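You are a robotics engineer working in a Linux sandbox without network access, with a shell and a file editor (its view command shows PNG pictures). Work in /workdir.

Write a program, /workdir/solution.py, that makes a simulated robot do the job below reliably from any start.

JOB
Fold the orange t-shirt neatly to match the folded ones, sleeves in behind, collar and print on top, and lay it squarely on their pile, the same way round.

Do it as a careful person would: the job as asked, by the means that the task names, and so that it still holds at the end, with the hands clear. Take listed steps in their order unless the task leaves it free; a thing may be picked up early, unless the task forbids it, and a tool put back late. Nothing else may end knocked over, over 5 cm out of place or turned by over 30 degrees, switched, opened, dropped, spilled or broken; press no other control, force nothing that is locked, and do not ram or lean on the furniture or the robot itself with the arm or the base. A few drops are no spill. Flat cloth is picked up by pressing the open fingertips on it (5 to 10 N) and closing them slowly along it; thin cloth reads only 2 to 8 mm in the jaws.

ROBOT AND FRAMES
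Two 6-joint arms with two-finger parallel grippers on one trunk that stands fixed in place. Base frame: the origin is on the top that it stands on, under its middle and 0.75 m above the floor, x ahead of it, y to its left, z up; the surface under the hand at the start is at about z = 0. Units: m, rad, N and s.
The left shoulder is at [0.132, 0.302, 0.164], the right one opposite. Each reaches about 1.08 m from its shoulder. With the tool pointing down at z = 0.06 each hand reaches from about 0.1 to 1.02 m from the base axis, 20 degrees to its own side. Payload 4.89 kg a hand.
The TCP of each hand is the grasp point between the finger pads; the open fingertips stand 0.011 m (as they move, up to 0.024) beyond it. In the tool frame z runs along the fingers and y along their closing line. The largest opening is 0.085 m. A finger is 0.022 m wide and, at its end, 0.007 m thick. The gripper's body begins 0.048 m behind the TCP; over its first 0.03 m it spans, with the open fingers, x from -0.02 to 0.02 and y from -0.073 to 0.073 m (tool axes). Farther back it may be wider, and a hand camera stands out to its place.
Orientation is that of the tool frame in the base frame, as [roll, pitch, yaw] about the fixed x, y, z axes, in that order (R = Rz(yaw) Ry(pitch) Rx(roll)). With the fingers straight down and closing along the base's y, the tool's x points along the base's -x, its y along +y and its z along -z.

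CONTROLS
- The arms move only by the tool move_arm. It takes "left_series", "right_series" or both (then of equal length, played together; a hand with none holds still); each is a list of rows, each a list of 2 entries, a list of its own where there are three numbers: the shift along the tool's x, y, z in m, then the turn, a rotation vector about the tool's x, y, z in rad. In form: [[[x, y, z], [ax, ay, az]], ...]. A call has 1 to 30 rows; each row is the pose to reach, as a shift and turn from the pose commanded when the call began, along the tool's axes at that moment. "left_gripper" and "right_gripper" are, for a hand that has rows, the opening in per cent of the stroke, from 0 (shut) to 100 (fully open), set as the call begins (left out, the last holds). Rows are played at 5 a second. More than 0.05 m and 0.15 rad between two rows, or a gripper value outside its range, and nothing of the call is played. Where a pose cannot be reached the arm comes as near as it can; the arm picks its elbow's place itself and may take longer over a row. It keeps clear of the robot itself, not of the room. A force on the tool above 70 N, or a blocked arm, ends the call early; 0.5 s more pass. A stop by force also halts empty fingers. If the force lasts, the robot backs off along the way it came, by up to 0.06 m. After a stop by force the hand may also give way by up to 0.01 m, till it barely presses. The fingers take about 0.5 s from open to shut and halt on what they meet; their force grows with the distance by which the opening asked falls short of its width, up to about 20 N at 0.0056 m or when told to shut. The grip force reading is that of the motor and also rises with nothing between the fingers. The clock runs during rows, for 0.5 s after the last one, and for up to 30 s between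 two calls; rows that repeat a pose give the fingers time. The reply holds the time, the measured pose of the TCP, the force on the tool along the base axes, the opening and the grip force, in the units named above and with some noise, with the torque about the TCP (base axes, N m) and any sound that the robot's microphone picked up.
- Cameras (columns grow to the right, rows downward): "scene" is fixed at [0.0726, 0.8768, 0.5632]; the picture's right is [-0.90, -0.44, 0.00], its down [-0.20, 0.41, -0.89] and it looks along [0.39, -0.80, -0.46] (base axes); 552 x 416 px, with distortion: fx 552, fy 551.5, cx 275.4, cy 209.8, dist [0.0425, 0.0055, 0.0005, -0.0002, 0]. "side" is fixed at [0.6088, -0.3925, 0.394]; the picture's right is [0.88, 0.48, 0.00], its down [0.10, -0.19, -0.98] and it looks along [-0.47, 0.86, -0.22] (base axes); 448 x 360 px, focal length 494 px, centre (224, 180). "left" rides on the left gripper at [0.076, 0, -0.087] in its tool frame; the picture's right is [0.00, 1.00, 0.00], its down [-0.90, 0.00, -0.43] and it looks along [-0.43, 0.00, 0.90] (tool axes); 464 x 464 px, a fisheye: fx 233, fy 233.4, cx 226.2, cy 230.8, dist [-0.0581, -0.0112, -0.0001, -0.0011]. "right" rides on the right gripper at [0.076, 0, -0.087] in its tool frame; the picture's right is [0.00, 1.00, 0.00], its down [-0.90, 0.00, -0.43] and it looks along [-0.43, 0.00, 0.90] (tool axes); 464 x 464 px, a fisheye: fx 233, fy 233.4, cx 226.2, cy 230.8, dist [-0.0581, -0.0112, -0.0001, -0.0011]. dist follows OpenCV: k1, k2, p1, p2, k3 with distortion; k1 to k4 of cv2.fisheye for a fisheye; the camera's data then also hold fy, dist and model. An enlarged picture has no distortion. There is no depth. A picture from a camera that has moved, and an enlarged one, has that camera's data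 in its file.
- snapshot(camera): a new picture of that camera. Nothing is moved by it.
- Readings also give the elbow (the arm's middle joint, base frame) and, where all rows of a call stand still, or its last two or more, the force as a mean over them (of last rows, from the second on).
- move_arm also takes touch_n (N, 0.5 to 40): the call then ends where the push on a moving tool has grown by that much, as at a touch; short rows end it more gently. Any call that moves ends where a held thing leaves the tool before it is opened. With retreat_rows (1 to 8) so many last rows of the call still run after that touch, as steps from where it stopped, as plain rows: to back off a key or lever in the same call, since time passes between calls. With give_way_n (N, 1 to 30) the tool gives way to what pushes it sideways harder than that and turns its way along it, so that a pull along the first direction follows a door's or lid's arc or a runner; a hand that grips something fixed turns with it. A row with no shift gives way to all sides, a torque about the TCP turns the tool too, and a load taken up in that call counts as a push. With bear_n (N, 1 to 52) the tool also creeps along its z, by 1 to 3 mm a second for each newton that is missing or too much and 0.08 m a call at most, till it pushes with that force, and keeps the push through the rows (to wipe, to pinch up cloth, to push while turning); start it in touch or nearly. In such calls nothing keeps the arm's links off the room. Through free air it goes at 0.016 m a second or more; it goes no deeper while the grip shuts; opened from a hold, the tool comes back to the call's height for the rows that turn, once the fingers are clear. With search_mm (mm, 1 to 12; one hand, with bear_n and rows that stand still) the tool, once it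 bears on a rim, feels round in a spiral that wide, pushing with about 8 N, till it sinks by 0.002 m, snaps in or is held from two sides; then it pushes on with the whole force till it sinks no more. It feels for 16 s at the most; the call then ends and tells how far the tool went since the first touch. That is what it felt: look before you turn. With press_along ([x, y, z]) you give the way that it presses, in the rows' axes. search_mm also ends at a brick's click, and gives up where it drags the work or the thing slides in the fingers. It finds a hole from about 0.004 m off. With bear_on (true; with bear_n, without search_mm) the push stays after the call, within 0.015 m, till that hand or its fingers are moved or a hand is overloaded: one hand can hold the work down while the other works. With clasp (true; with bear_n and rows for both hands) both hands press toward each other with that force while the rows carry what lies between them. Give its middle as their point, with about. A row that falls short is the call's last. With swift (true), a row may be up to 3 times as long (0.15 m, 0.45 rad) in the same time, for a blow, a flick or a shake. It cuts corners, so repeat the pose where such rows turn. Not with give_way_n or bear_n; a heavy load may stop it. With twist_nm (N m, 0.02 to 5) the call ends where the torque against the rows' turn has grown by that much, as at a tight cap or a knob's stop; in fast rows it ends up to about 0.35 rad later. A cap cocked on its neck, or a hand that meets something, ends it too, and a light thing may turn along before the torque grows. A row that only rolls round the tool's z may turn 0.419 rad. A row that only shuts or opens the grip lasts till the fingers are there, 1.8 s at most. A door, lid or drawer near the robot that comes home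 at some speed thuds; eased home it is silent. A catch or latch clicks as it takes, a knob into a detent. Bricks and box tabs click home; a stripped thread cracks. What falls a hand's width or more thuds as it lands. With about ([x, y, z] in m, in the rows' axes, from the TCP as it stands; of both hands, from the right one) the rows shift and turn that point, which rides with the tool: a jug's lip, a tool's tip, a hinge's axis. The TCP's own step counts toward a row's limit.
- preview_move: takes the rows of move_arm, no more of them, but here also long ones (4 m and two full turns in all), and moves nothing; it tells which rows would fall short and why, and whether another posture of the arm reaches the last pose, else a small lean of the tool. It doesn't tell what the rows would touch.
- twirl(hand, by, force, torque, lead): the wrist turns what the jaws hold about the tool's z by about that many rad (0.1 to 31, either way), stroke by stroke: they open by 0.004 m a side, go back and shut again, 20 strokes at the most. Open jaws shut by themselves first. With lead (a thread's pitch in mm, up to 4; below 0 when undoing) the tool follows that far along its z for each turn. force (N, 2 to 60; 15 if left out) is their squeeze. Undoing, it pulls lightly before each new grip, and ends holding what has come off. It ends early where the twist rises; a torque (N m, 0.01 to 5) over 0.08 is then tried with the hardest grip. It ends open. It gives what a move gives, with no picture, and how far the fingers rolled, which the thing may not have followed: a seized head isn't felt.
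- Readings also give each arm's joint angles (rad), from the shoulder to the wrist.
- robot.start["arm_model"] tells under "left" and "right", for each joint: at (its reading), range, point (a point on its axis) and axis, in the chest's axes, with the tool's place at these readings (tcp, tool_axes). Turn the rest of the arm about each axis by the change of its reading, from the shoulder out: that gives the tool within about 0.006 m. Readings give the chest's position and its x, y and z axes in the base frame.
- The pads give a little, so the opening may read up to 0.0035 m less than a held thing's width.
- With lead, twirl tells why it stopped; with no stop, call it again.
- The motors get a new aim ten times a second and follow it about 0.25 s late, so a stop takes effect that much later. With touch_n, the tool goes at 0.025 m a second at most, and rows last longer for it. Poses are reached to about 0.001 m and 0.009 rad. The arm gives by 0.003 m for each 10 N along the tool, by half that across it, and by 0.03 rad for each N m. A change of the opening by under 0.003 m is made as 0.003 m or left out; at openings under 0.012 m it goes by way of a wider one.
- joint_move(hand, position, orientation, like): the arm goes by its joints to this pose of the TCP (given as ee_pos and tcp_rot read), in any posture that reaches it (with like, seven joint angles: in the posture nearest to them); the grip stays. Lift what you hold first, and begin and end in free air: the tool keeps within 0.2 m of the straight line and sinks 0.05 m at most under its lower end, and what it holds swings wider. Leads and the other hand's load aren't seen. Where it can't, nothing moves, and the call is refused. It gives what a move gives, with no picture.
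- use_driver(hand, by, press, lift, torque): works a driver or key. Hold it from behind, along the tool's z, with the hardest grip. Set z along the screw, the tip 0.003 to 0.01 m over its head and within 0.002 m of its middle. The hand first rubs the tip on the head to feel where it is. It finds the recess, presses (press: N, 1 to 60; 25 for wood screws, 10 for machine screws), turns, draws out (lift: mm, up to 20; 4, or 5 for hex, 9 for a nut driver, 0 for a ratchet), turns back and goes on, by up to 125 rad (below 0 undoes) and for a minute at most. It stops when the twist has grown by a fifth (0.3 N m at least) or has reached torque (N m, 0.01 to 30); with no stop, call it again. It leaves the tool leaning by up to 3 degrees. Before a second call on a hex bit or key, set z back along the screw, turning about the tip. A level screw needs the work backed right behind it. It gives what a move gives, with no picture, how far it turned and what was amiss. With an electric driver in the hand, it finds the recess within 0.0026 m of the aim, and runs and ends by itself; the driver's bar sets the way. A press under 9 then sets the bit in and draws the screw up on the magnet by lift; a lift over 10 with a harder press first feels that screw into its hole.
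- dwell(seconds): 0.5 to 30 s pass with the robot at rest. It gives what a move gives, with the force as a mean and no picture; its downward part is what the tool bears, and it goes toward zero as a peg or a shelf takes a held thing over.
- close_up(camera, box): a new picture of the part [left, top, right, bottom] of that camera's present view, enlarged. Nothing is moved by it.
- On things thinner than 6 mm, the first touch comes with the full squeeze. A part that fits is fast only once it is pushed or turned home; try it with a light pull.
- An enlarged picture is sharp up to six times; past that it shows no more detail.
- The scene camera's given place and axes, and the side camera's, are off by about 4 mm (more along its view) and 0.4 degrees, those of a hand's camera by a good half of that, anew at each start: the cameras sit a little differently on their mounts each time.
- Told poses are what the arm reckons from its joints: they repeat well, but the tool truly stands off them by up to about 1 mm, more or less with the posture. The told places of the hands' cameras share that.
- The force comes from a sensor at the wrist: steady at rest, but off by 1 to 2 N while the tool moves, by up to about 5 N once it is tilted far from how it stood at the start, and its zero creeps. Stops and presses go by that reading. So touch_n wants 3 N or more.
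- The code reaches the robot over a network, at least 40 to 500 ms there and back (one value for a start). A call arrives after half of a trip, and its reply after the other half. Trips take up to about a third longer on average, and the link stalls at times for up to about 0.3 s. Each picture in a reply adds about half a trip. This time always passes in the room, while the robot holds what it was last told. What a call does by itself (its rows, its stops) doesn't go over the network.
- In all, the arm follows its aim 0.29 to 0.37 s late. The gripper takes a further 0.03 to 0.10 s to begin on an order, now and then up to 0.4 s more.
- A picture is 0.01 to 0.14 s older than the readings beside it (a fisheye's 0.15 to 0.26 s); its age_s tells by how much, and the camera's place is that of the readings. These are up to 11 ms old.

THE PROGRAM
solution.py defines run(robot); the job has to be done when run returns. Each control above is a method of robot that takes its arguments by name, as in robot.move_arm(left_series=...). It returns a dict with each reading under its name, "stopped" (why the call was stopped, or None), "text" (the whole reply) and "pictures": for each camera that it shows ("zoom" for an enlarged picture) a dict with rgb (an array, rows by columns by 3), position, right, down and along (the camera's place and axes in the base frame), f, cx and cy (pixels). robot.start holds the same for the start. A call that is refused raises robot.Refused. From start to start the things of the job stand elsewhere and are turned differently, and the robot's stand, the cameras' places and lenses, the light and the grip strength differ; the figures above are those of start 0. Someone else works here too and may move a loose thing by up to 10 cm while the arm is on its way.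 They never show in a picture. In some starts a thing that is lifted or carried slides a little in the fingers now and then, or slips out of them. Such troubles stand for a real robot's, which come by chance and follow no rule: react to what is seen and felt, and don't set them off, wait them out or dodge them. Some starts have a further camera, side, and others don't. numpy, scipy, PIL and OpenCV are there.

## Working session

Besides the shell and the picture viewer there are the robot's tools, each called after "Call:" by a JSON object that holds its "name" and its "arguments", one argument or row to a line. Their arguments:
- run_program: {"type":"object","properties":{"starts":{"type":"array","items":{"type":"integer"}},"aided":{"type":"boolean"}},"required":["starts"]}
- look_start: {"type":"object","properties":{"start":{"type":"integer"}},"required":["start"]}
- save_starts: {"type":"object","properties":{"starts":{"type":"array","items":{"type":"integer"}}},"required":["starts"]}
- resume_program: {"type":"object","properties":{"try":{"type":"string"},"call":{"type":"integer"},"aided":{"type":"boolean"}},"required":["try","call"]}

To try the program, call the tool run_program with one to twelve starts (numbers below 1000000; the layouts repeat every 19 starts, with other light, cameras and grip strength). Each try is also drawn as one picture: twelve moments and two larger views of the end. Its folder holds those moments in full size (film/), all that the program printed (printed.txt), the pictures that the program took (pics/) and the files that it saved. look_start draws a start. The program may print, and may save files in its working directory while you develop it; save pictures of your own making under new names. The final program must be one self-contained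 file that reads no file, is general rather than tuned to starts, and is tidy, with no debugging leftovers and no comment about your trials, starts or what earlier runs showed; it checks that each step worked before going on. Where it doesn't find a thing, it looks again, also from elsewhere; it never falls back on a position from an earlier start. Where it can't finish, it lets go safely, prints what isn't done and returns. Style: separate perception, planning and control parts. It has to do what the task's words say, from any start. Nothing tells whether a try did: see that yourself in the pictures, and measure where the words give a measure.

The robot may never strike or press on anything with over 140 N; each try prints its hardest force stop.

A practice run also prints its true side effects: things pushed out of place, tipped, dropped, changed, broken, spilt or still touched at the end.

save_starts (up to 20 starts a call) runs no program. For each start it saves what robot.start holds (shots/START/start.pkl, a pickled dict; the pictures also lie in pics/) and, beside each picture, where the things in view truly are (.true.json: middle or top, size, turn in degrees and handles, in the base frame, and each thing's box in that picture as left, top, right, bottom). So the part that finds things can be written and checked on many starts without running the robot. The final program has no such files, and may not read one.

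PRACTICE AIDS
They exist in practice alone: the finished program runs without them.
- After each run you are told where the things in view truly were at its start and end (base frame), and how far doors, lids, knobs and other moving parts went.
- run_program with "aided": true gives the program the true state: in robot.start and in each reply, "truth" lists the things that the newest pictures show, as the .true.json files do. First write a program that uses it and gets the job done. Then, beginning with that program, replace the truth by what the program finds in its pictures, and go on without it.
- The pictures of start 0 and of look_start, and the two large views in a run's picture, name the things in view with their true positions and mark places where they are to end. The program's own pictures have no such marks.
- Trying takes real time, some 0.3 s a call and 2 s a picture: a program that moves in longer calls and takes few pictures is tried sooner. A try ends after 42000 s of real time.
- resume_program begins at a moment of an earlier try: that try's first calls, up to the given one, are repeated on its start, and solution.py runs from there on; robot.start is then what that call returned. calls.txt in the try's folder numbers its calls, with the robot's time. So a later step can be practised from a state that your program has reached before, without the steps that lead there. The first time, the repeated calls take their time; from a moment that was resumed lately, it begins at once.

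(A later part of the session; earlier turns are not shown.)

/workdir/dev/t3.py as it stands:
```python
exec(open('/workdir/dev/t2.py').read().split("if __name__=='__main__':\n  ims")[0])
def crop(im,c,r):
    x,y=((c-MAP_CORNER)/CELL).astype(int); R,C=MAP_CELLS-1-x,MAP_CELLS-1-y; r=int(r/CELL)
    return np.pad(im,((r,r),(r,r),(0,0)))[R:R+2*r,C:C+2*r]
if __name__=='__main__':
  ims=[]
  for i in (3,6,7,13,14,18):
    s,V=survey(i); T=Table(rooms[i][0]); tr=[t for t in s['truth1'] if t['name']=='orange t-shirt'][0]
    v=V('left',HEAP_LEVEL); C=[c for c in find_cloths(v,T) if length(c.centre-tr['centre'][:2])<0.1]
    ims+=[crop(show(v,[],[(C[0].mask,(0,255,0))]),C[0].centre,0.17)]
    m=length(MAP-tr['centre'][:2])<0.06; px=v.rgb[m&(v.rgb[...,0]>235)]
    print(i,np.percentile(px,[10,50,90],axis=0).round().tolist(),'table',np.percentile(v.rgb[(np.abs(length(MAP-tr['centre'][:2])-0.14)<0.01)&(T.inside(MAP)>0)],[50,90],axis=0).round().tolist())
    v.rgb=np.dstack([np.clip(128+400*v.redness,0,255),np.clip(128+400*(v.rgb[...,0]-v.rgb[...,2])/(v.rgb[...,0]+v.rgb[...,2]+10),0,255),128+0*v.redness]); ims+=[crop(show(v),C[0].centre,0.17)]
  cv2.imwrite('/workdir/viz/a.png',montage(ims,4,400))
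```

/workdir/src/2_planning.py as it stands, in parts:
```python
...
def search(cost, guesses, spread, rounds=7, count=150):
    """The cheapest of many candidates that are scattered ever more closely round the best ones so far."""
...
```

View /workdir/viz/a.png

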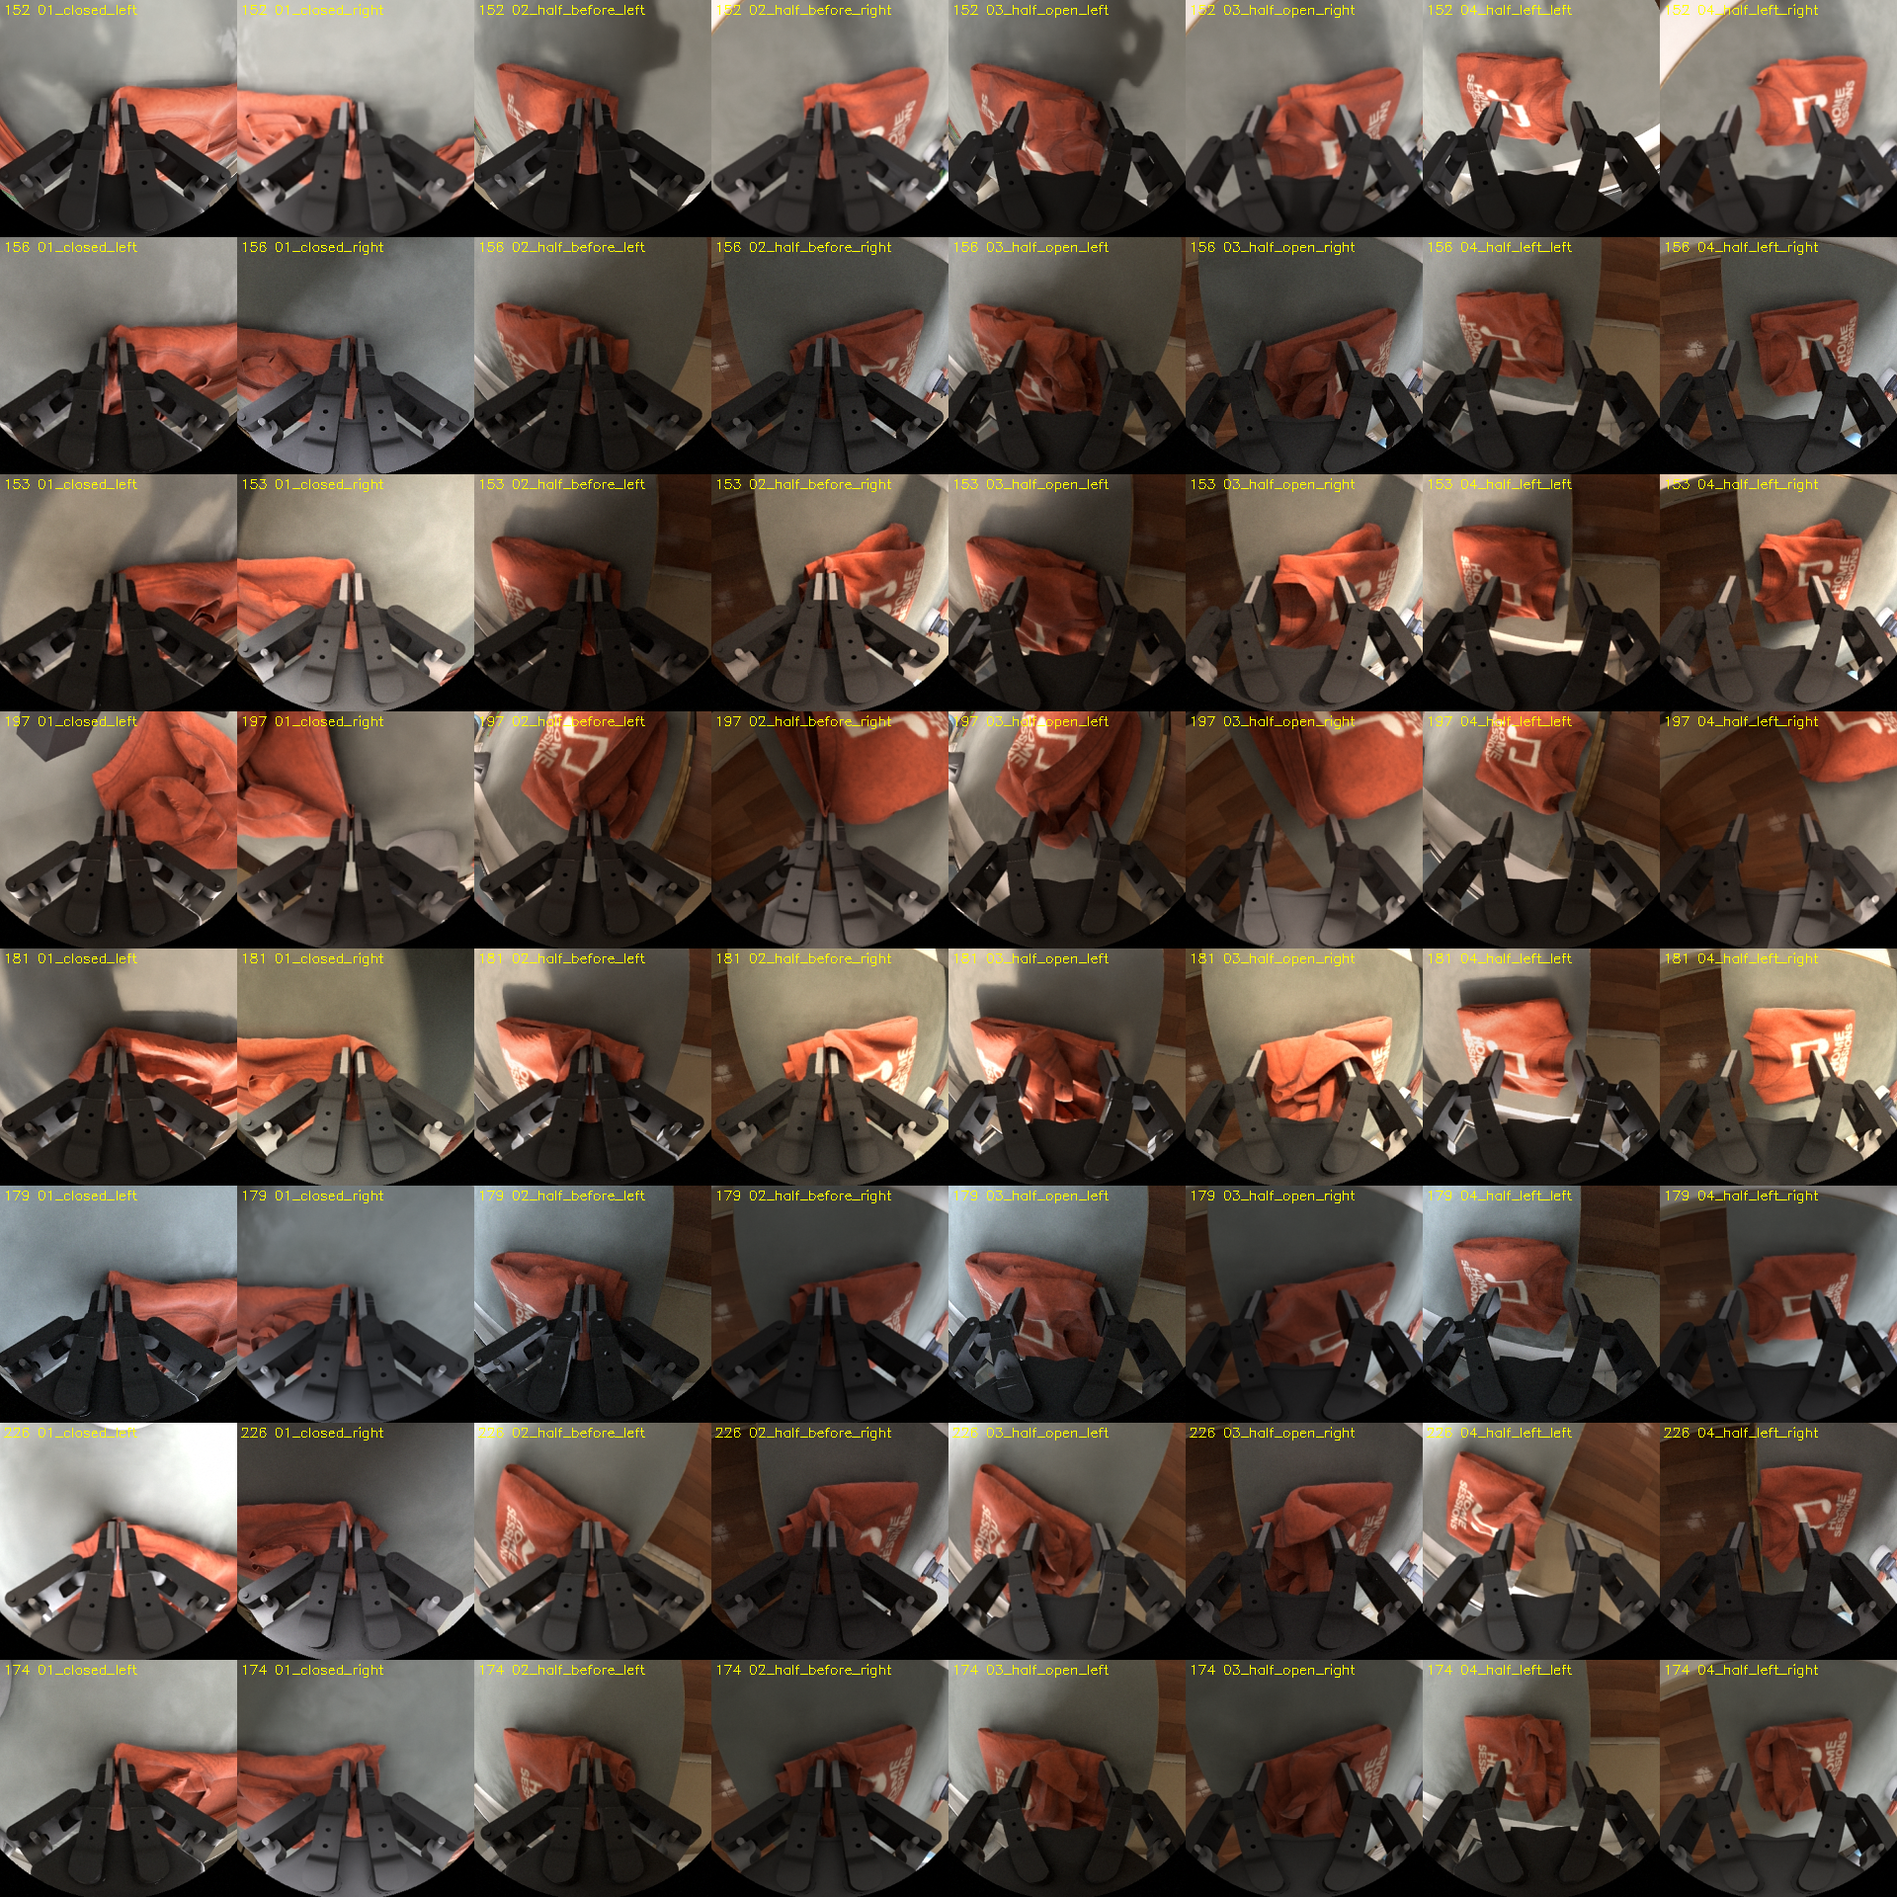

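```bash
cd /workdir; export OMP_NUM_THREADS=1 OPENBLAS_NUM_THREADS=1; for s in 179 174 156; do echo == $s; grep -A60 "STEP plan_half" runs/022_start$s/log.txt | grep -E "^PACKET|^CARRY|^PILE" | cut -c1-200| sed -n '1,40p' | grep -v "^PILE" ; grep -A200 "STEP plan_tow" runs/022_start$s/log.txt | grep -E "^PACKET|^CARRY|^STEP|^  #|^TRUTH" | cut -c1-220; done; grep -E "^LANE|^TABLE|^FIT|^CARRY" runs/022_start{197,226}/log.txt | cut -c1-200; sed -n 1,30p dev/t5.py
```

```text
== 179
CARRY cost 0.4 gap 0.034 cpu 0.7 r [0.308, -0.213] yaw 134 lean [0.0, 0.0] l [0.201, -0.108] yaw -46 lean [0.0, 0.0]
PACKET ([0.47, 0.054], 44.3, [0.215, 0.183])
PACKET ([-0.209, -0.095], -42.6, [0.209, 0.177])
CARRY cost 3.5 gap 0.039 cpu 0.3 l [0.398, -0.015] yaw -46 lean [0.0, 0.0]
STEP plan_tow after #79 t=205
CARRY cost 3.5 gap 0.039 cpu 0.3 l [0.398, -0.015] yaw -46 lean [0.0, 0.0]
  #80 t=210.2 (10s) n=12 left_gripper=58.8 l [0.397, -0.014, 0.115] o=0.0500 F=[0.0, -1.1, -0.2] r [-0.175, -0.101, 0.421] o=0.0497 F=[0.1, -0.1, -0.5] 
  #82 t=212.7 (19s) n=3 left_gripper=58.8 l [0.398, -0.013, 0.025] o=0.0511 F=[0.0, 0.0, 8.8] 
  #83 t=214.8 (59s) n=1 left_gripper=0.0 l [0.399, -0.014, 0.028] o=0.0043 F=[0.6, 2.0, 12.3] 
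  #84 t=220.1 (114s) n=21 l [-0.099, -0.298, 0.04] o=0.0043 F=[0.6, 0.6, 0.1] 
TRUTH c [-0.023, -0.272, 0.015] own [[0.058, -0.214, 0.014], [0.061, -0.266, 0.008], [0.035, -0.322, 0.018], [-0.025, -0.193, 0.011]] neck [0.081, -0.232, 0.002] open 0.25 top 0.044
  #86 t=222.6 (28s) n=1 left_gripper=58.8 l [-0.099, -0.298, 0.04] o=0.0504 F=[0.1, 0.4, 0.2] 
TRUTH c [-0.023, -0.272, 0.014] own [[0.058, -0.214, 0.014], [0.061, -0.266, 0.008], [0.036, -0.322, 0.018], [-0.025, -0.193, 0.011]] neck [0.081, -0.232, 0.002] open 0.26 top 0.044
  #88 t=225.2 (6s) n=4 l [-0.116, -0.302, 0.146] o=0.0504 F=[-0.2, -0.1, -0.1] 
TRUTH c [-0.023, -0.272, 0.014] own [[0.058, -0.214, 0.014], [0.061, -0.266, 0.008], [0.036, -0.322, 0.018], [-0.025, -0.193, 0.011]] neck [0.081, -0.232, 0.002] open 0.26 top 0.044
  #90 t=228.7 (6s) n=8 left_gripper=58.8 l [0.017, -0.339, 0.286] o=0.0500 F=[0.3, -0.5, 0.2] r [-0.269, -0.278, 0.421] o=0.0497 F=[0.6, 0.0, -0.2] 
  #92 t=230.9 (3s) n=15 left_gripper=58.8 l [0.016, -0.338, 0.287] o=0.0500 F=[0.1, -1.0, 0.0] r [-0.28, -0.288, 0.421] o=0.0497 F=[0.7, -0.1, 0.3]  NOTE left hand out of reach, approached as far as the arm can: row 1 (r
  #93 t=232.2 (2s) n=1 l [0.016, -0.338, 0.287] o=0.0500 F=[0.1, -1.0, -0.1]  NOTE left hand out of reach, approached as far as the arm can: row 1 (row 1: the arm would meet the other arm; short by 0.045 m and 0.0 rad)
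  #94 t=233.5 (5s) n=1 r [-0.32, -0.282, 0.441] o=0.0497 F=[0.4, -0.3, 0.2] 
  #95 t=237.5 (7s) n=14 left_gripper=58.8 l [-0.115, -0.265, 0.325] o=0.0500 F=[0.6, -0.6, -0.1] r [-0.414, -0.419, 0.42] o=0.0497 F=[0.1, -0.2, 0.3] 
  #97 t=244.0 (12s) n=22 left_gripper=58.8 l [-0.008, -0.204, 0.329] o=0.0500 F=[-0.6, -0.7, 0.6] r [-0.323, -0.346, 0.42] o=0.0497 F=[-0.2, -0.5, 0.4] 
  #98 t=246.7 (6s) n=8 l [0.02, -0.188, 0.33] o=0.0500 F=[-0.2, -0.7, 0.6] r [-0.297, -0.327, 0.42] o=0.0497 F=[0.2, -0.2, 1.0] 
TRUTH c [-0.023, -0.272, 0.014] own [[0.058, -0.214, 0.014], [0.061, -0.266, 0.008], [0.036, -0.322, 0.018], [-0.025, -0.193, 0.011]] neck [0.081, -0.232, 0.002] open 0.26 top 0.044
PACKET ([-0.015, -0.271], 17.5, [0.209, 0.177])
STEP plan_tow after #99 t=247
CARRY cost 2.1 gap 0.023 cpu 0.1 r [-0.107, -0.3] yaw 108 lean [-0.15, 0.48]
  #100 t=252.7 (13s) n=18 left_gripper=58.8 l [0.126, -0.088, 0.42] o=0.0500 F=[0.1, -1.0, 0.2] r [-0.106, -0.301, 0.117] o=0.0497 F=[0.8, 0.2, 1.5] 
  #102 t=255.3 (14s) n=3 right_gripper=58.8 r [-0.106, -0.301, 0.026] o=0.0500 F=[0.5, 0.1, 5.3] 
  #103 t=257.4 (42s) n=1 right_gripper=0.0 r [-0.106, -0.3, 0.029] o=0.0049 F=[2.9, 0.9, 9.0] 
  #104 t=262.4 (128s) n=19 r [-0.271, -0.038, 0.084] o=0.0043 F=[0.7, -1.4, 0.4] 
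TRUTH c [-0.205, -0.077, 0.06] own [[-0.111, -0.111, 0.072], [-0.148, -0.134, 0.059], [-0.208, -0.142, 0.058], [-0.152, -0.051, 0.048]] neck [-0.121, -0.14, 0.079] open 0.22 top 0.095
  #106 t=264.8 (49s) n=1 right_gripper=58.8 r [-0.271, -0.038, 0.085] o=0.0504 F=[-0.1, -0.9, -0.2] 
TRUTH c [-0.203, -0.078, 0.06] own [[-0.108, -0.111, 0.068], [-0.146, -0.133, 0.059], [-0.208, -0.144, 0.057], [-0.152, -0.051, 0.047]] neck [-0.118, -0.139, 0.077] open 0.23 top 0.09
  #108 t=267.3 (39s) n=3 r [-0.286, -0.025, 0.185] o=0.0508 F=[-0.2, -1.3, -0.9] 
TRUTH c [-0.203, -0.077, 0.06] own [[-0.108, -0.11, 0.068], [-0.146, -0.133, 0.059], [-0.208, -0.144, 0.057], [-0.152, -0.051, 0.047]] neck [-0.118, -0.139, 0.077] open 0.24 top 0.094
  #110 t=271.4 (7s) n=10 left_gripper=58.8 l [0.168, -0.05, 0.42] o=0.0500 F=[0.4, -0.5, 0.2] r [-0.176, -0.045, 0.312] o=0.0508 F=[-0.1, -0.7, -0.5] 
TRUTH c [-0.203, -0.077, 0.06] own [[-0.108, -0.11, 0.068], [-0.146, -0.133, 0.059], [-0.208, -0.144, 0.057], [-0.152, -0.051, 0.047]] neck [-0.118, -0.139, 0.077] open 0.24 top 0.094
PACKET ([-0.205, -0.086], -41.1, [0.212, 0.189])
== 174
CARRY cost 0.5 gap 0.028 cpu 0.7 r [0.261, -0.108] yaw 128 lean [0.0, 0.0] l [0.176, 0.015] yaw -52 lean [0.0, 0.0]
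PACKET ([0.447, 0.129], 39.9, [0.191, 0.187])
PACKET ([-0.224, -0.025], -48.0, [0.208, 0.176])
CARRY cost 3.6 gap 0.030 cpu 0.3 l [0.379, 0.073] yaw -50 lean [0.0, 0.0]
PACKET ([-0.041, -0.235], 1.3, [0.188, 0.179])
CARRY cost 1.6 gap 0.025 cpu 0.1 r [-0.127, -0.237] yaw 91 lean [-0.0, 0.1]
STEP plan_tow after #123 t=271
CARRY cost 3.6 gap 0.030 cpu 0.3 l [0.379, 0.073] yaw -50 lean [0.0, 0.0]
  #124 t=274.5 (5s) n=9 left_gripper=58.8 l [0.378, 0.074, 0.115] o=0.0497 F=[0.2, 0.3, 0.1] r [-0.214, -0.083, 0.419] o=0.0504 F=[-0.4, -0.1, -0.1] 
  #126 t=276.1 (13s) n=3 left_gripper=58.8 l [0.38, 0.073, 0.025] o=0.0512 F=[0.2, 2.3, 11.6] 
  #127 t=277.6 (39s) n=1 left_gripper=0.0 l [0.381, 0.073, 0.029] o=0.0072 F=[1.7, 2.4, 16.5] 
  #128 t=283.3 (120s) n=24 l [-0.117, -0.234, 0.04] o=0.0068 F=[0.2, -0.2, -0.5] 
TRUTH c [-0.042, -0.239, 0.016] own [[0.039, -0.212, 0.011], [0.047, -0.245, 0.019], [-0.036, -0.309, 0.017], [0.023, -0.175, 0.017]] neck [-0.006, -0.287, 0.048] open 0.24 top 0.07
  #130 t=284.8 (26s) n=1 left_gripper=58.8 l [-0.116, -0.235, 0.04] o=0.0504 F=[-0.1, -0.4, -0.4] 
TRUTH c [-0.041, -0.239, 0.015] own [[0.04, -0.212, 0.011], [0.047, -0.245, 0.019], [-0.035, -0.31, 0.018], [0.023, -0.175, 0.017]] neck [-0.006, -0.288, 0.046] open 0.24 top 0.07
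  #132 t=286.4 (24s) n=4 l [-0.132, -0.228, 0.145] o=0.0504 F=[-0.4, -0.5, 0.8] 
TRUTH c [-0.041, -0.239, 0.015] own [[0.04, -0.212, 0.011], [0.047, -0.245, 0.019], [-0.035, -0.309, 0.018], [0.023, -0.175, 0.017]] neck [-0.006, -0.288, 0.047] open 0.24 top 0.07
  #134 t=289.4 (41s) n=10 left_gripper=58.8 l [-0.029, -0.303, 0.298] o=0.0504 F=[-0.1, 0.3, 0.0] r [-0.133, -0.131, 0.419] o=0.0504 F=[-0.2, 0.6, 0.1] 
TRUTH c [-0.041, -0.239, 0.015] own [[0.04, -0.212, 0.011], [0.047, -0.245, 0.019], [-0.035, -0.309, 0.018], [0.023, -0.175, 0.017]] neck [-0.006, -0.288, 0.047] open 0.24 top 0.07
PACKET ([-0.041, -0.235], 1.3, [0.188, 0.179])
STEP plan_tow after #135 t=289
CARRY cost 1.6 gap 0.025 cpu 0.1 r [-0.127, -0.237] yaw 91 lean [-0.0, 0.1]
  #136 t=295.0 (74s) n=21 left_gripper=58.8 l [0.143, 0.007, 0.42] o=0.0504 F=[-0.3, -0.3, 0.0] r [-0.127, -0.238, 0.115] o=0.0504 F=[-0.2, -0.3, 1.3] 
  #138 t=296.6 (21s) n=3 right_gripper=58.8 r [-0.127, -0.236, 0.025] o=0.0516 F=[1.5, -1.6, 10.5] 
  #139 t=298.4 (43s) n=1 right_gripper=0.0 r [-0.127, -0.236, 0.028] o=0.0064 F=[3.1, 0.7, 13.0] 
  #140 t=302.5 (107s) n=17 r [-0.281, 0.037, 0.085] o=0.0060 F=[0.7, 1.2, -0.2] 
TRUTH c [-0.217, -0.011, 0.057] own [[-0.142, -0.049, 0.057], [-0.155, -0.067, 0.062], [-0.258, -0.062, 0.056], [-0.13, -0.006, 0.055]] neck [-0.166, -0.108, 0.049] open 0.24 top 0.092
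  #142 t=304.0 (29s) n=1 right_gripper=58.8 r [-0.281, 0.037, 0.085] o=0.0501 F=[0.4, 1.8, -0.6] 
TRUTH c [-0.216, -0.011, 0.057] own [[-0.141, -0.049, 0.057], [-0.154, -0.067, 0.062], [-0.257, -0.064, 0.056], [-0.129, -0.005, 0.054]] neck [-0.166, -0.109, 0.048] open 0.24 top 0.086
  #144 t=305.5 (25s) n=3 r [-0.294, 0.052, 0.185] o=0.0504 F=[0.0, 1.8, -0.9] 
TRUTH c [-0.216, -0.011, 0.057] own [[-0.141, -0.049, 0.057], [-0.154, -0.067, 0.062], [-0.257, -0.064, 0.056], [-0.129, -0.005, 0.054]] neck [-0.166, -0.109, 0.048] open 0.25 top 0.087
  #146 t=311.6 (11s) n=25 left_gripper=58.8 l [0.146, 0.01, 0.417] o=0.0504 F=[0.1, -0.7, -0.9] r [-0.273, -0.09, 0.314] o=0.0504 F=[0.0, 0.3, -0.5] 
  #147 t=313.1 (3s) n=4 l [0.143, 0.007, 0.419] o=0.0504 F=[-0.3, -0.2, -0.9] r [-0.272, -0.092, 0.315] o=0.0504 F=[0.4, 0.1, -0.3] 
TRUTH c [-0.216, -0.011, 0.057] own [[-0.141, -0.049, 0.057], [-0.154, -0.067, 0.062], [-0.257, -0.064, 0.056], [-0.129, -0.005, 0.054]] neck [-0.166, -0.109, 0.048] open 0.25 top 0.087
PACKET ([-0.215, -0.015], -42.2, [0.206, 0.196])
  #149 t=314.3 (3s) n=1 left_gripper=58.8 l [0.143, 0.007, 0.419] o=0.0504 F=[-0.2, -0.3, -0.9] r [-0.272, -0.092, 0.315] o=0.0504 F=[0.2, 0.4, -0.2] 
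  #150 t=315.2 (3s) n=1 l [0.143, 0.007, 0.419] o=0.0504 F=[-0.1, -0.3, -0.8] r [-0.272, -0.092, 0.315] o=0.0504 F=[0.1, 0.3, -0.4] 
== 156
CARRY cost 0.6 gap 0.028 cpu 0.7 r [0.285, -0.158] yaw 135 lean [-0.09, -0.08] l [0.192, -0.039] yaw -45 lean [-0.09, -0.08]
PACKET ([0.445, 0.115], 48.4, [0.204, 0.177])
PACKET ([-0.242, -0.004], -51.2, [0.211, 0.178])
CARRY cost 3.8 gap 0.033 cpu 0.3 l [0.382, 0.045] yaw -42 lean [0.0, 0.0]
PACKET ([-0.067, -0.236], -12.4, [0.205, 0.169])
CARRY cost 1.5 gap 0.024 cpu 0.1 r [-0.159, -0.216] yaw 258 lean [0.0, 0.0]
STEP plan_tow after #81 t=187
CARRY cost 3.8 gap 0.033 cpu 0.3 l [0.382, 0.045] yaw -42 lean [0.0, 0.0]
  #82 t=190.4 (7s) n=9 left_gripper=58.8 l [0.382, 0.044, 0.113] o=0.0503 F=[0.5, 0.8, 0.7] r [-0.228, -0.079, 0.42] o=0.0496 F=[0.2, -0.3, -0.2] 
  #84 t=192.2 (23s) n=3 left_gripper=58.8 l [0.383, 0.045, 0.025] o=0.0522 F=[-0.1, 3.4, 12.9] 
  #85 t=193.9 (57s) n=1 left_gripper=0.0 l [0.384, 0.045, 0.028] o=0.0063 F=[1.7, 1.8, 16.5] 
  #86 t=199.8 (172s) n=25 l [-0.141, -0.216, 0.037] o=0.0037 F=[1.0, 0.3, 0.6] 
TRUTH c [-0.068, -0.234, 0.015] own [[0.027, -0.244, 0.012], [0.033, -0.285, 0.019], [-0.067, -0.303, 0.013], [-0.055, -0.15, 0.015]] neck [0.026, -0.273, 0.034] open 0.24 top 0.047
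  #88 t=201.5 (35s) n=1 left_gripper=58.8 l [-0.141, -0.216, 0.037] o=0.0503 F=[0.4, 0.8, 0.5] 
TRUTH c [-0.067, -0.235, 0.014] own [[0.029, -0.244, 0.011], [0.033, -0.287, 0.018], [-0.067, -0.304, 0.012], [-0.055, -0.149, 0.015]] neck [0.029, -0.274, 0.031] open 0.24 top 0.043
  #90 t=203.3 (24s) n=4 l [-0.152, -0.204, 0.146] o=0.0503 F=[0.8, 0.7, 0.1] 
TRUTH c [-0.068, -0.234, 0.014] own [[0.028, -0.244, 0.011], [0.033, -0.287, 0.018], [-0.067, -0.304, 0.012], [-0.055, -0.149, 0.015]] neck [0.029, -0.274, 0.031] open 0.24 top 0.043
  #92 t=206.7 (6s) n=11 left_gripper=58.8 l [-0.071, -0.298, 0.306] o=0.0503 F=[0.1, 0.0, 0.2] r [-0.189, -0.152, 0.42] o=0.0496 F=[0.3, 0.5, -0.2] 
TRUTH c [-0.068, -0.234, 0.014] own [[0.028, -0.244, 0.011], [0.033, -0.287, 0.018], [-0.067, -0.304, 0.012], [-0.055, -0.149, 0.015]] neck [0.029, -0.274, 0.031] open 0.24 top 0.043
PACKET ([-0.067, -0.236], -12.4, [0.205, 0.169])
STEP plan_tow after #93 t=207
CARRY cost 1.5 gap 0.024 cpu 0.1 r [-0.159, -0.216] yaw 258 lean [0.0, 0.0]
  #94 t=211.4 (9s) n=16 left_gripper=58.8 l [0.142, 0.004, 0.421] o=0.0503 F=[0.5, -0.1, 0.9] r [-0.158, -0.218, 0.116] o=0.0496 F=[0.5, 0.2, 0.2] 
  #96 t=213.2 (13s) n=3 right_gripper=58.8 r [-0.157, -0.218, 0.026] o=0.0507 F=[0.6, -0.4, 8.7] 
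  #97 t=214.9 (36s) n=1 right_gripper=0.0 r [-0.158, -0.217, 0.028] o=0.0041 F=[2.7, 0.3, 10.3] 
  #98 t=218.6 (80s) n=14 r [-0.296, 0.062, 0.08] o=0.0041 F=[0.8, -1.6, 0.4] 
TRUTH c [-0.229, 0.009, 0.056] own [[-0.156, -0.057, 0.05], [-0.17, -0.087, 0.06], [-0.266, -0.045, 0.054], [-0.168, 0.07, 0.052]] neck [-0.173, -0.072, 0.063] open 0.23 top 0.089
  #100 t=220.2 (35s) n=1 right_gripper=58.8 r [-0.296, 0.062, 0.08] o=0.0503 F=[-0.2, -0.7, 0.5] 
TRUTH c [-0.227, 0.008, 0.055] own [[-0.155, -0.058, 0.05], [-0.168, -0.087, 0.059], [-0.265, -0.047, 0.053], [-0.167, 0.07, 0.05]] neck [-0.17, -0.072, 0.062] open 0.23 top 0.087
  #102 t=222.1 (30s) n=4 r [-0.308, 0.079, 0.185] o=0.0503 F=[-0.2, -0.5, -0.3] 
TRUTH c [-0.228, 0.008, 0.055] own [[-0.154, -0.058, 0.049], [-0.168, -0.087, 0.059], [-0.266, -0.047, 0.053], [-0.167, 0.07, 0.05]] neck [-0.171, -0.072, 0.062] open 0.23 top 0.087
  #104 t=225.8 (8s) n=12 left_gripper=58.8 l [0.142, 0.004, 0.422] o=0.0503 F=[0.3, 1.1, 1.3] r [-0.235, -0.09, 0.348] o=0.0503 F=[-0.3, -0.1, -0.4] 
TRUTH c [-0.228, 0.008, 0.055] own [[-0.154, -0.058, 0.049], [-0.168, -0.087, 0.059], [-0.266, -0.047, 0.053], [-0.167, 0.07, 0.05]] neck [-0.171, -0.072, 0.062] open 0.23 top 0.087
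PACKET ([-0.238, 0.01], -45.3, [0.225, 0.191])
runs/022_start197/log.txt:TABLE ['45:0.449', '135:0.367', '-45:0.432w']
runs/022_start197/log.txt:LANE [0.452, 0.152] -136
runs/022_start197/log.txt:FIT () [0.17, 0.131] 18.1 misfit 0.271
runs/022_start197/log.txt:CARRY cost 0.1 gap 0.039 cpu 0.1 l [0.248, 0.157] yaw 130 lean [0.0, 0.0]
runs/022_start197/log.txt:FIT () [0.169, 0.014] -40.1 misfit 0.232
runs/022_start197/log.txt:CARRY cost 4.2 gap 0.013 cpu 2.0 r [0.412, -0.019] yaw 153 lean [0.0, 0.0] l [0.257, 0.06] yaw -27 lean [0.0, 0.0]
runs/022_start197/log.txt:FIT () [0.128, 0.118] -43.6 misfit 0.109
runs/022_start197/log.txt:CARRY cost 0.5 gap 0.021 cpu 0.5 r [0.413, 0.042] yaw 50 lean [0.0, 0.0] l [0.224, 0.2] yaw -130 lean [0.0, 0.0]
runs/022_start197/log.txt:FIT () [0.465, 0.154] -140.3 misfit 0.015
runs/022_start197/log.txt:CARRY cost 0.2 gap 0.027 cpu 0.2 l [0.54, 0.039] yaw -140 lean [0.0, 0.0] r [0.333, -0.196] yaw 40 lean [-0.08, -0.06]
runs/022_start197/log.txt:FIT {1} [0.471, 0.153] -140.5 misfit 0.013
runs/022_start197/log.txt:CARRY cost 1.0 gap 0.016 cpu 0.3 l [0.364, 0.242] yaw -141 lean [0.0, 0.0] r [0.107, 0.078] yaw 39 lean [0.23, 0.19]
runs/022_start197/log.txt:FIT {1, -1} [0.469, 0.156] -141.2 misfit 0.013
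runs/022_start197/log.txt:CARRY cost 27.4 gap 0.011 cpu 6.1 l [0.201, -0.155] yaw -31 lean [0.33, -0.33] r [0.105, -0.04] yaw 109 lean [0.0, -0.36]
runs/022_start197/log.txt:CARRY cost 0.5 gap 0.030 cpu 0.1 r [0.331, 0.03] yaw 131 lean [0.0, 0.0]
runs/022_start226/log.txt:TABLE ['45:0.446', '135:0.372', '-45:0.426w']
runs/022_start226/log.txt:LANE [0.456, 0.148] -135
runs/022_start226/log.txt:FIT () [0.402, 0.169] -160.8 misfit 0.261
runs/022_start226/log.txt:CARRY cost 0.0 gap 0.080 cpu 0.1 r [0.318, 0.131] yaw -28 lean [0.0, 0.0]
runs/022_start226/log.txt:FIT () [0.148, -0.001] -25.0 misfit 0.201
runs/022_start226/log.txt:CARRY cost 2.9 gap 0.017 cpu 1.7 r [0.41, -0.031] yaw 144 lean [-0.08, 0.06] l [0.233, 0.098] yaw -36 lean [0.0, 0.0]
runs/022_start226/log.txt:FIT () [0.173, 0.142] -51.3 misfit 0.115
runs/022_start226/log.txt:CARRY cost 0.8 gap 0.024 cpu 0.4 r [0.446, 0.012] yaw 39 lean [0.0, 0.0] l [0.284, 0.212] yaw 39 lean [0.0, 0.0]
runs/022_start226/log.txt:FIT () [0.466, 0.148] -135.3 misfit 0.014
runs/022_start226/log.txt:CARRY cost 0.8 gap 0.021 cpu 0.2 l [0.55, 0.037] yaw 45 lean [0.0, 0.0] r [0.354, -0.218] yaw 45 lean [-0.14, -0.14]
runs/022_start226/log.txt:FIT {1} [0.472, 0.148] -137.0 misfit 0.011
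runs/022_start226/log.txt:CARRY cost 1.9 gap 0.020 cpu 0.7 l [0.371, 0.23] yaw 43 lean [0.0, 0.0] r [0.099, 0.056] yaw 43 lean [0.37, 0.34]
runs/022_start226/log.txt:FIT {1, -1} [0.464, 0.159] -135.0 misfit 0.007
runs/022_start226/log.txt:CARRY cost 2.0 gap 0.017 cpu 2.0 r [0.238, -0.174] yaw 135 lean [0.14, -0.14] l [0.134, -0.066] yaw -25 lean [0.27, -0.13]
runs/022_start226/log.txt:CARRY cost 1.4 gap 0.023 cpu 0.2 r [0.336, 0.017] yaw 134 lean [0.0, 0.0]
exec(open('/workdir/dev/t3.py').read().split("if __name__=='__main__':\n  ims")[0])
exec(open('/workdir/src/2_planning.py').read())
def room_of(i):
    e,o,a,sz,cl,hc=rooms[i]; return Room(Table(e),Packet(Frame(o,a),sz),distance_from(cl))
if __name__=='__main__':
  ims=[]
  for i in range(19):
    room=room_of(i); t=time.time(); lane=plan_lane(room); t1=time.time()
    pk=Packet(Frame(lane.to_base((0.105,0)),lane.angle+np.pi),np.array([0.225,0.18])); P,A=tow_course(pk,room); t2=time.time()
    s,V=survey(i); v=V('right',0); b=V('back',0); v.rgb[~v.seen]=b.rgb[~v.seen]; v.seen|=b.seen
    body=np.concatenate([np.linspace((0,y),(-0.22,y),8) for y in(-0.09,0.09)])
    sl=np.array([(t,s*0.215) for t in(0.27,0.3,0.34,0.38) for s in(-1,1)])
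    ims.append(show(v,[(lane.to_base(shirt_outline(())),(255,255,0)),(lane.to_base(sl),(255,255,0)),(P,(0,0,255))]+[(p+turned(body,a),(0,255,255)) for p,a in zip(P[::5],A[::5])],[(room.table.inside(MAP)>0,(0,255,0)),(room.free(MAP)<0,(255,0,255))])[40:640,60:640])
    print(i,lane.origin.round(3),round(np.degrees(lane.angle)),'len %.2f'%length(np.diff(P,axis=0)).sum(),'free %.3f'%room.free(P).min(),'%.1f %.1f'%(t1-t,t2-t1))
  cv2.imwrite('/workdir/viz/a.png',montage(ims,5,360))
```

```bash
cd /workdir; export OMP_NUM_THREADS=1 OPENBLAS_NUM_THREADS=1; cat > tools/hem.py <<'EOF'
import sys,re,numpy as np
for d in sys.argv[1:]:
    L=open(d+'/log.txt').read().split('\n'); s=int(d.split('start')[-1])
    try: i=[k for k,l in enumerate(L) if 'STEP plan_hem_lift' in l][0]
    except IndexError: continue
    own=lambda l:np.array(eval(re.search(r'own (\[\[.*?\]\])',l)[1]))
    tb=[l for l in L[:i] if l.startswith('TRUTH')]; ta=[l for l in L[i:] if l.startswith('TRUTH')]
    f=[l for l in L[i:] if l.startswith('FIT')]; c=[l for l in L[i:] if l.startswith('CARRY')]
    if not (tb and ta and f and c): continue
    b,a=own(tb[-1]),own(ta[0]); P=np.array([eval(x) for x in re.findall(r'[lr] (\[.*?\]) yaw',c[0])]); o=[l for l in L[i:] if 'gripper=0.0' in l][0]
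    dd=[np.linalg.norm(b[:2,:2]-p,axis=1).min() for p in P]
    fr=re.match(r'FIT \S+ (\[.*?\]) (\S+) misfit (\S+)',f[0]); org=np.array(eval(fr[1])); an=np.radians(float(fr[2])); R=np.array([[np.cos(an),np.sin(an)],[-np.sin(an),np.cos(an)]])
    neck=np.array(eval(re.search(r'neck (\[.*?\])',ta[0])[1]))
    print(d[5:].ljust(13),'L%2d'%(s%19),'own before %.3f'%np.linalg.norm(b[0,:2]-b[1,:2]),'pinch apart %.3f'%np.linalg.norm(P[0]-P[1]),'to own %.3f %.3f'%tuple(dd),'after %.3f'%np.linalg.norm(a[0,:2]-a[1,:2]),'misfit',fr[3],'corners',((a[:2,:2]-org)@R.T).round(3).tolist(),'neck',((neck[:2]-org)@R.T).round(3),re.search(r'open (\S+)',ta[0])[1],re.findall(r'o=(\S+)',o),re.findall(r'yaw (\S+) lean (\[.*?\])',c[0]))
EOF
python tools/hem.py runs/018_* runs/020_* runs/022_* | cut -c1-260
```

```text
018_start57   L 0 own before 0.280 pinch apart 0.264 to own 0.018 0.000 after 0.280 misfit 0.010 corners [[0.018, -0.144], [0.006, 0.136]] neck [ 0.42  -0.006] 0.93 ['0.0032', '0.0041'] [('45', '[0.0, 0.0]'), ('45', '[0.0, 0.0]')]
018_start58   L 1 own before 0.308 pinch apart 0.271 to own 0.022 0.019 after 0.285 misfit 0.009 corners [[0.003, -0.149], [0.003, 0.135]] neck [ 0.419 -0.009] 0.92 ['0.0044', '0.0036'] [('30', '[0.0, 0.0]'), ('30', '[0.0, 0.0]')]
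018_start60   L 3 own before 0.250 pinch apart 0.250 to own 0.015 0.261 after 0.250 misfit 0.100 corners [[-0.002, 0.121], [0.247, 0.132]] neck [0.171 0.002] 0.55 ['0.0044', '0.0044'] [('-32', '[0.0, 0.0]'), ('148', '[0.17, -0.11]')]
018_start63   L 6 own before 0.277 pinch apart 0.264 to own 0.012 0.008 after 0.281 misfit 0.007 corners [[0.004, -0.145], [0.012, 0.135]] neck [ 0.421 -0.006] 0.9 ['0.0032', '0.0032'] [('31', '[0.0, 0.0]'), ('31', '[0.0, 0.0]')]
018_start64   L 7 own before 0.297 pinch apart 0.266 to own 0.015 0.020 after 0.294 misfit 0.013 corners [[0.004, -0.151], [0.015, 0.143]] neck [ 0.421 -0.01 ] 0.92 ['0.0037', '0.0092'] [('29', '[0.0, 0.0]'), ('29', '[0.0, 0.0]')]
018_start65   L 8 own before 0.301 pinch apart 0.265 to own 0.019 0.019 after 0.296 misfit 0.010 corners [[0.008, -0.148], [0.004, 0.148]] neck [ 0.42  -0.012] 0.9 ['0.0040', '0.0036'] [('36', '[0.0, 0.0]'), ('36', '[0.0, 0.0]')]
018_start70   L13 own before 0.282 pinch apart 0.262 to own 0.012 0.016 after 0.280 misfit 0.010 corners [[0.01, -0.141], [0.007, 0.139]] neck [ 0.423 -0.004] 0.91 ['0.0031', '0.0041'] [('116', '[0.0, 0.0]'), ('116', '[0.0, 0.0]')]
018_start72   L15 own before 0.297 pinch apart 0.258 to own 0.019 0.023 after 0.288 misfit 0.009 corners [[0.006, -0.144], [0.005, 0.144]] neck [ 0.419 -0.008] 0.9 ['0.0036', '0.0036'] [('37', '[0.0, 0.0]'), ('37', '[0.0, 0.0]')]
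018_start73   L16 own before 0.298 pinch apart 0.262 to own 0.022 0.019 after 0.288 misfit 0.010 corners [[0.009, -0.14], [0.002, 0.148]] neck [ 0.422 -0.008] 0.9 ['0.0037', '0.0037'] [('-66', '[0.0, 0.0]'), ('114', '[0.0, 0.0]')]
018_start74   L17 own before 0.280 pinch apart 0.253 to own 0.013 0.015 after 0.272 misfit 0.012 corners [[0.023, -0.132], [0.009, 0.14]] neck [ 0.416 -0.011] 0.86 ['0.0030', '0.0034'] [('40', '[0.0, 0.0]'), ('-140', '[0.0, 0.0]')]
020_start105  L10 own before 0.302 pinch apart 0.272 to own 0.014 0.021 after 0.279 misfit 0.011 corners [[0.429, -0.126], [0.43, 0.152]] neck [ 0.477 -0.015] 0.15 ['0.0036', '0.0044'] [('35', '[-0.08, -0.06]'), ('35', '[0.0, 0.0]')]
020_start112  L17 own before 0.276 pinch apart 0.258 to own 0.018 0.004 after 0.273 misfit 0.008 corners [[0.437, -0.134], [0.44, 0.14]] neck [ 0.502 -0.009] 0.2 ['0.0032', '0.0032'] [('36', '[0.0, 0.0]'), ('36', '[0.0, 0.0]')]
020_start118  L 4 own before 0.286 pinch apart 0.254 to own 0.025 0.009 after 0.283 misfit 0.007 corners [[0.432, -0.13], [0.423, 0.153]] neck [ 0.501 -0.012] 0.2 ['0.0059', '0.0035'] [('42', '[-0.15, -0.13]'), ('42', '[0.0, 0.0]')]
020_start120  L 6 own before 0.276 pinch apart 0.256 to own 0.015 0.013 after 0.279 misfit 0.009 corners [[0.429, -0.138], [0.434, 0.141]] neck [ 0.479 -0.008] 0.19 ['0.0037', '0.0037'] [('38', '[0.0, 0.0]'), ('38', '[0.0, 0.0]')]
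020_start121  L 7 own before 0.273 pinch apart 0.262 to own 0.008 0.004 after 0.275 misfit 0.010 corners [[0.449, -0.114], [0.423, 0.159]] neck [ 0.472 -0.008] 0.16 ['0.0031', '0.0036'] [('44', '[0.0, 0.0]'), ('-136', '[0.0, 0.0]')]
020_start127  L13 own before 0.300 pinch apart 0.265 to own 0.020 0.020 after 0.275 misfit 0.011 corners [[0.424, -0.143], [0.442, 0.131]] neck [ 0.481 -0.017] 0.17 ['0.0040', '0.0032'] [('43', '[0.0, 0.0]'), ('-137', '[0.0, 0.0]')]
020_start84   L 8 own before 0.276 pinch apart 0.236 to own 0.020 0.025 after 0.273 misfit 0.014 corners [[0.429, -0.14], [0.444, 0.133]] neck [ 0.467 -0.009] 0.15 ['0.0036', '0.0040'] [('44', '[0.0, 0.0]'), ('-136', '[0.0, 0.0]')]
020_start85   L 9 own before 0.283 pinch apart 0.258 to own 0.015 0.013 after 0.275 misfit 0.007 corners [[0.444, -0.125], [0.427, 0.15]] neck [ 0.472 -0.009] 0.16 ['0.0035', '0.0032'] [('45', '[0.0, 0.0]'), ('45', '[0.0, 0.0]')]
020_start88   L12 own before 0.288 pinch apart 0.260 to own 0.020 0.011 after 0.277 misfit 0.013 corners [[0.432, -0.148], [0.434, 0.129]] neck [ 0.47  -0.006] 0.14 ['0.0048', '0.0041'] [('-77', '[0.0, 0.0]'), ('103', '[0.0, 0.0]')]
020_start91   L15 own before 0.288 pinch apart 0.267 to own 0.022 0.004 after 0.283 misfit 0.007 corners [[0.43, -0.141], [0.432, 0.142]] neck [ 0.465 -0.013] 0.14 ['0.0027', '0.0027'] [('35', '[-0.16, -0.12]'), ('35', '[0.0, 0.0]')]
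020_start95   L 0 own before 0.276 pinch apart 0.258 to own 0.011 0.014 after 0.263 misfit 0.012 corners [[0.425, -0.135], [0.412, 0.128]] neck [ 0.465 -0.02 ] 0.15 ['0.0061', '0.0031'] [('43', '[0.0, 0.0]'), ('43', '[0.0, 0.0]')]
020_start98   L 3 own before 0.303 pinch apart 0.269 to own 0.018 0.025 after 0.276 misfit 0.008 corners [[0.426, -0.144], [0.43, 0.132]] neck [0.526 0.   ] 0.22 ['0.0029', '0.0036'] [('41', '[0.0, 0.0]'), ('41', '[0.0, 0.0]')]
022_start152  L 0 own before 0.274 pinch apart 0.243 to own 0.017 0.014 after 0.277 misfit 0.015 corners [[0.0, -0.147], [0.019, 0.129]] neck [0.414 0.   ] 0.92 ['0.0041', '0.0035'] [('52', '[0.0, 0.0]'), ('-128', '[0.0, 0.0]')]
022_start153  L 1 own before 0.313 pinch apart 0.267 to own 0.027 0.021 after 0.284 misfit 0.014 corners [[0.009, -0.141], [0.004, 0.144]] neck [ 0.415 -0.008] 0.9 ['0.0041', '0.0043'] [('34', '[-0.08, -0.06]'), ('34', '[0.0, 0.0]')]
022_start156  L 4 own before 0.286 pinch apart 0.265 to own 0.007 0.017 after 0.281 misfit 0.014 corners [[-0.0, -0.142], [-0.005, 0.14]] neck [0.414 0.009] 0.9 ['0.0041', '0.0030'] [('44', '[-0.07, -0.07]'), ('-136', '[0.0, 0.0]')]
022_start174  L 3 own before 0.279 pinch apart 0.241 to own 0.015 0.025 after 0.259 misfit 0.021 corners [[0.015, -0.12], [0.002, 0.139]] neck [ 0.409 -0.008] 0.87 ['0.0044', '0.0029'] [('44', '[0.0, 0.0]'), ('44', '[0.0, 0.0]')]
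022_start179  L 8 own before 0.302 pinch apart 0.271 to own 0.019 0.017 after 0.285 misfit 0.011 corners [[0.003, -0.151], [0.009, 0.134]] neck [ 0.416 -0.015] 0.9 ['0.0043', '0.0040'] [('33', '[-0.08, -0.05]'), ('33', '[0.0, 0.0]')]
022_start181  L10 own before 0.302 pinch apart 0.261 to own 0.024 0.023 after 0.300 misfit 0.013 corners [[-0.0, -0.15], [0.003, 0.15]] neck [ 0.41  -0.008] 0.88 ['0.0035', '0.0038'] [('33', '[-0.08, -0.06]'), ('33', '[0.0, 0.0]')]
022_start197  L 7 own before 0.286 pinch apart 0.246 to own 0.014 0.026 after 0.282 misfit 0.015 corners [[0.022, -0.142], [0.009, 0.139]] neck [ 0.411 -0.019] 0.85 ['0.0038', '0.0035'] [('50', '[0.0, 0.0]'), ('-130', '[0.0, 0.0]')]
022_start203  L13 own before 0.298 pinch apart 0.267 to own 0.014 0.017 after 0.286 misfit 0.008 corners [[0.013, -0.144], [0.014, 0.142]] neck [ 0.424 -0.004] 0.92 ['0.0034', '0.0027'] [('41', '[0.0, 0.0]'), ('41', '[0.0, 0.0]')]
022_start206  L16 own before 0.277 pinch apart 0.254 to own 0.012 0.012 after 0.268 misfit 0.014 corners [[0.006, -0.125], [0.014, 0.142]] neck [0.414 0.005] 0.89 ['0.0048', '0.0037'] [('48', '[0.0, 0.0]'), ('-132', '[0.0, 0.0]')]
022_start221  L12 own before 0.289 pinch apart 0.256 to own 0.025 0.010 after 0.284 misfit 0.018 corners [[0.007, -0.133], [0.001, 0.151]] neck [ 0.418 -0.011] 0.91 ['0.0040', '0.0036'] [('-68', '[0.0, 0.0]'), ('112', '[0.0, 0.0]')]
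022_start224  L15 own before 0.268 pinch apart 0.241 to own 0.022 0.005 after 0.270 misfit 0.024 corners [[0.009, -0.124], [0.007, 0.147]] neck [ 0.411 -0.009] 0.87 ['0.0036', '0.0040'] [('49', '[0.0, 0.0]'), ('49', '[0.0, 0.0]')]
022_start226  L17 own before 0.293 pinch apart 0.257 to own 0.023 0.019 after 0.300 misfit 0.014 corners [[0.001, -0.151], [0.004, 0.149]] neck [ 0.412 -0.013] 0.89 ['0.0032', '0.0036'] [('39', '[0.0, 0.0]'), ('39', '[0.0, 0.0]')]
```

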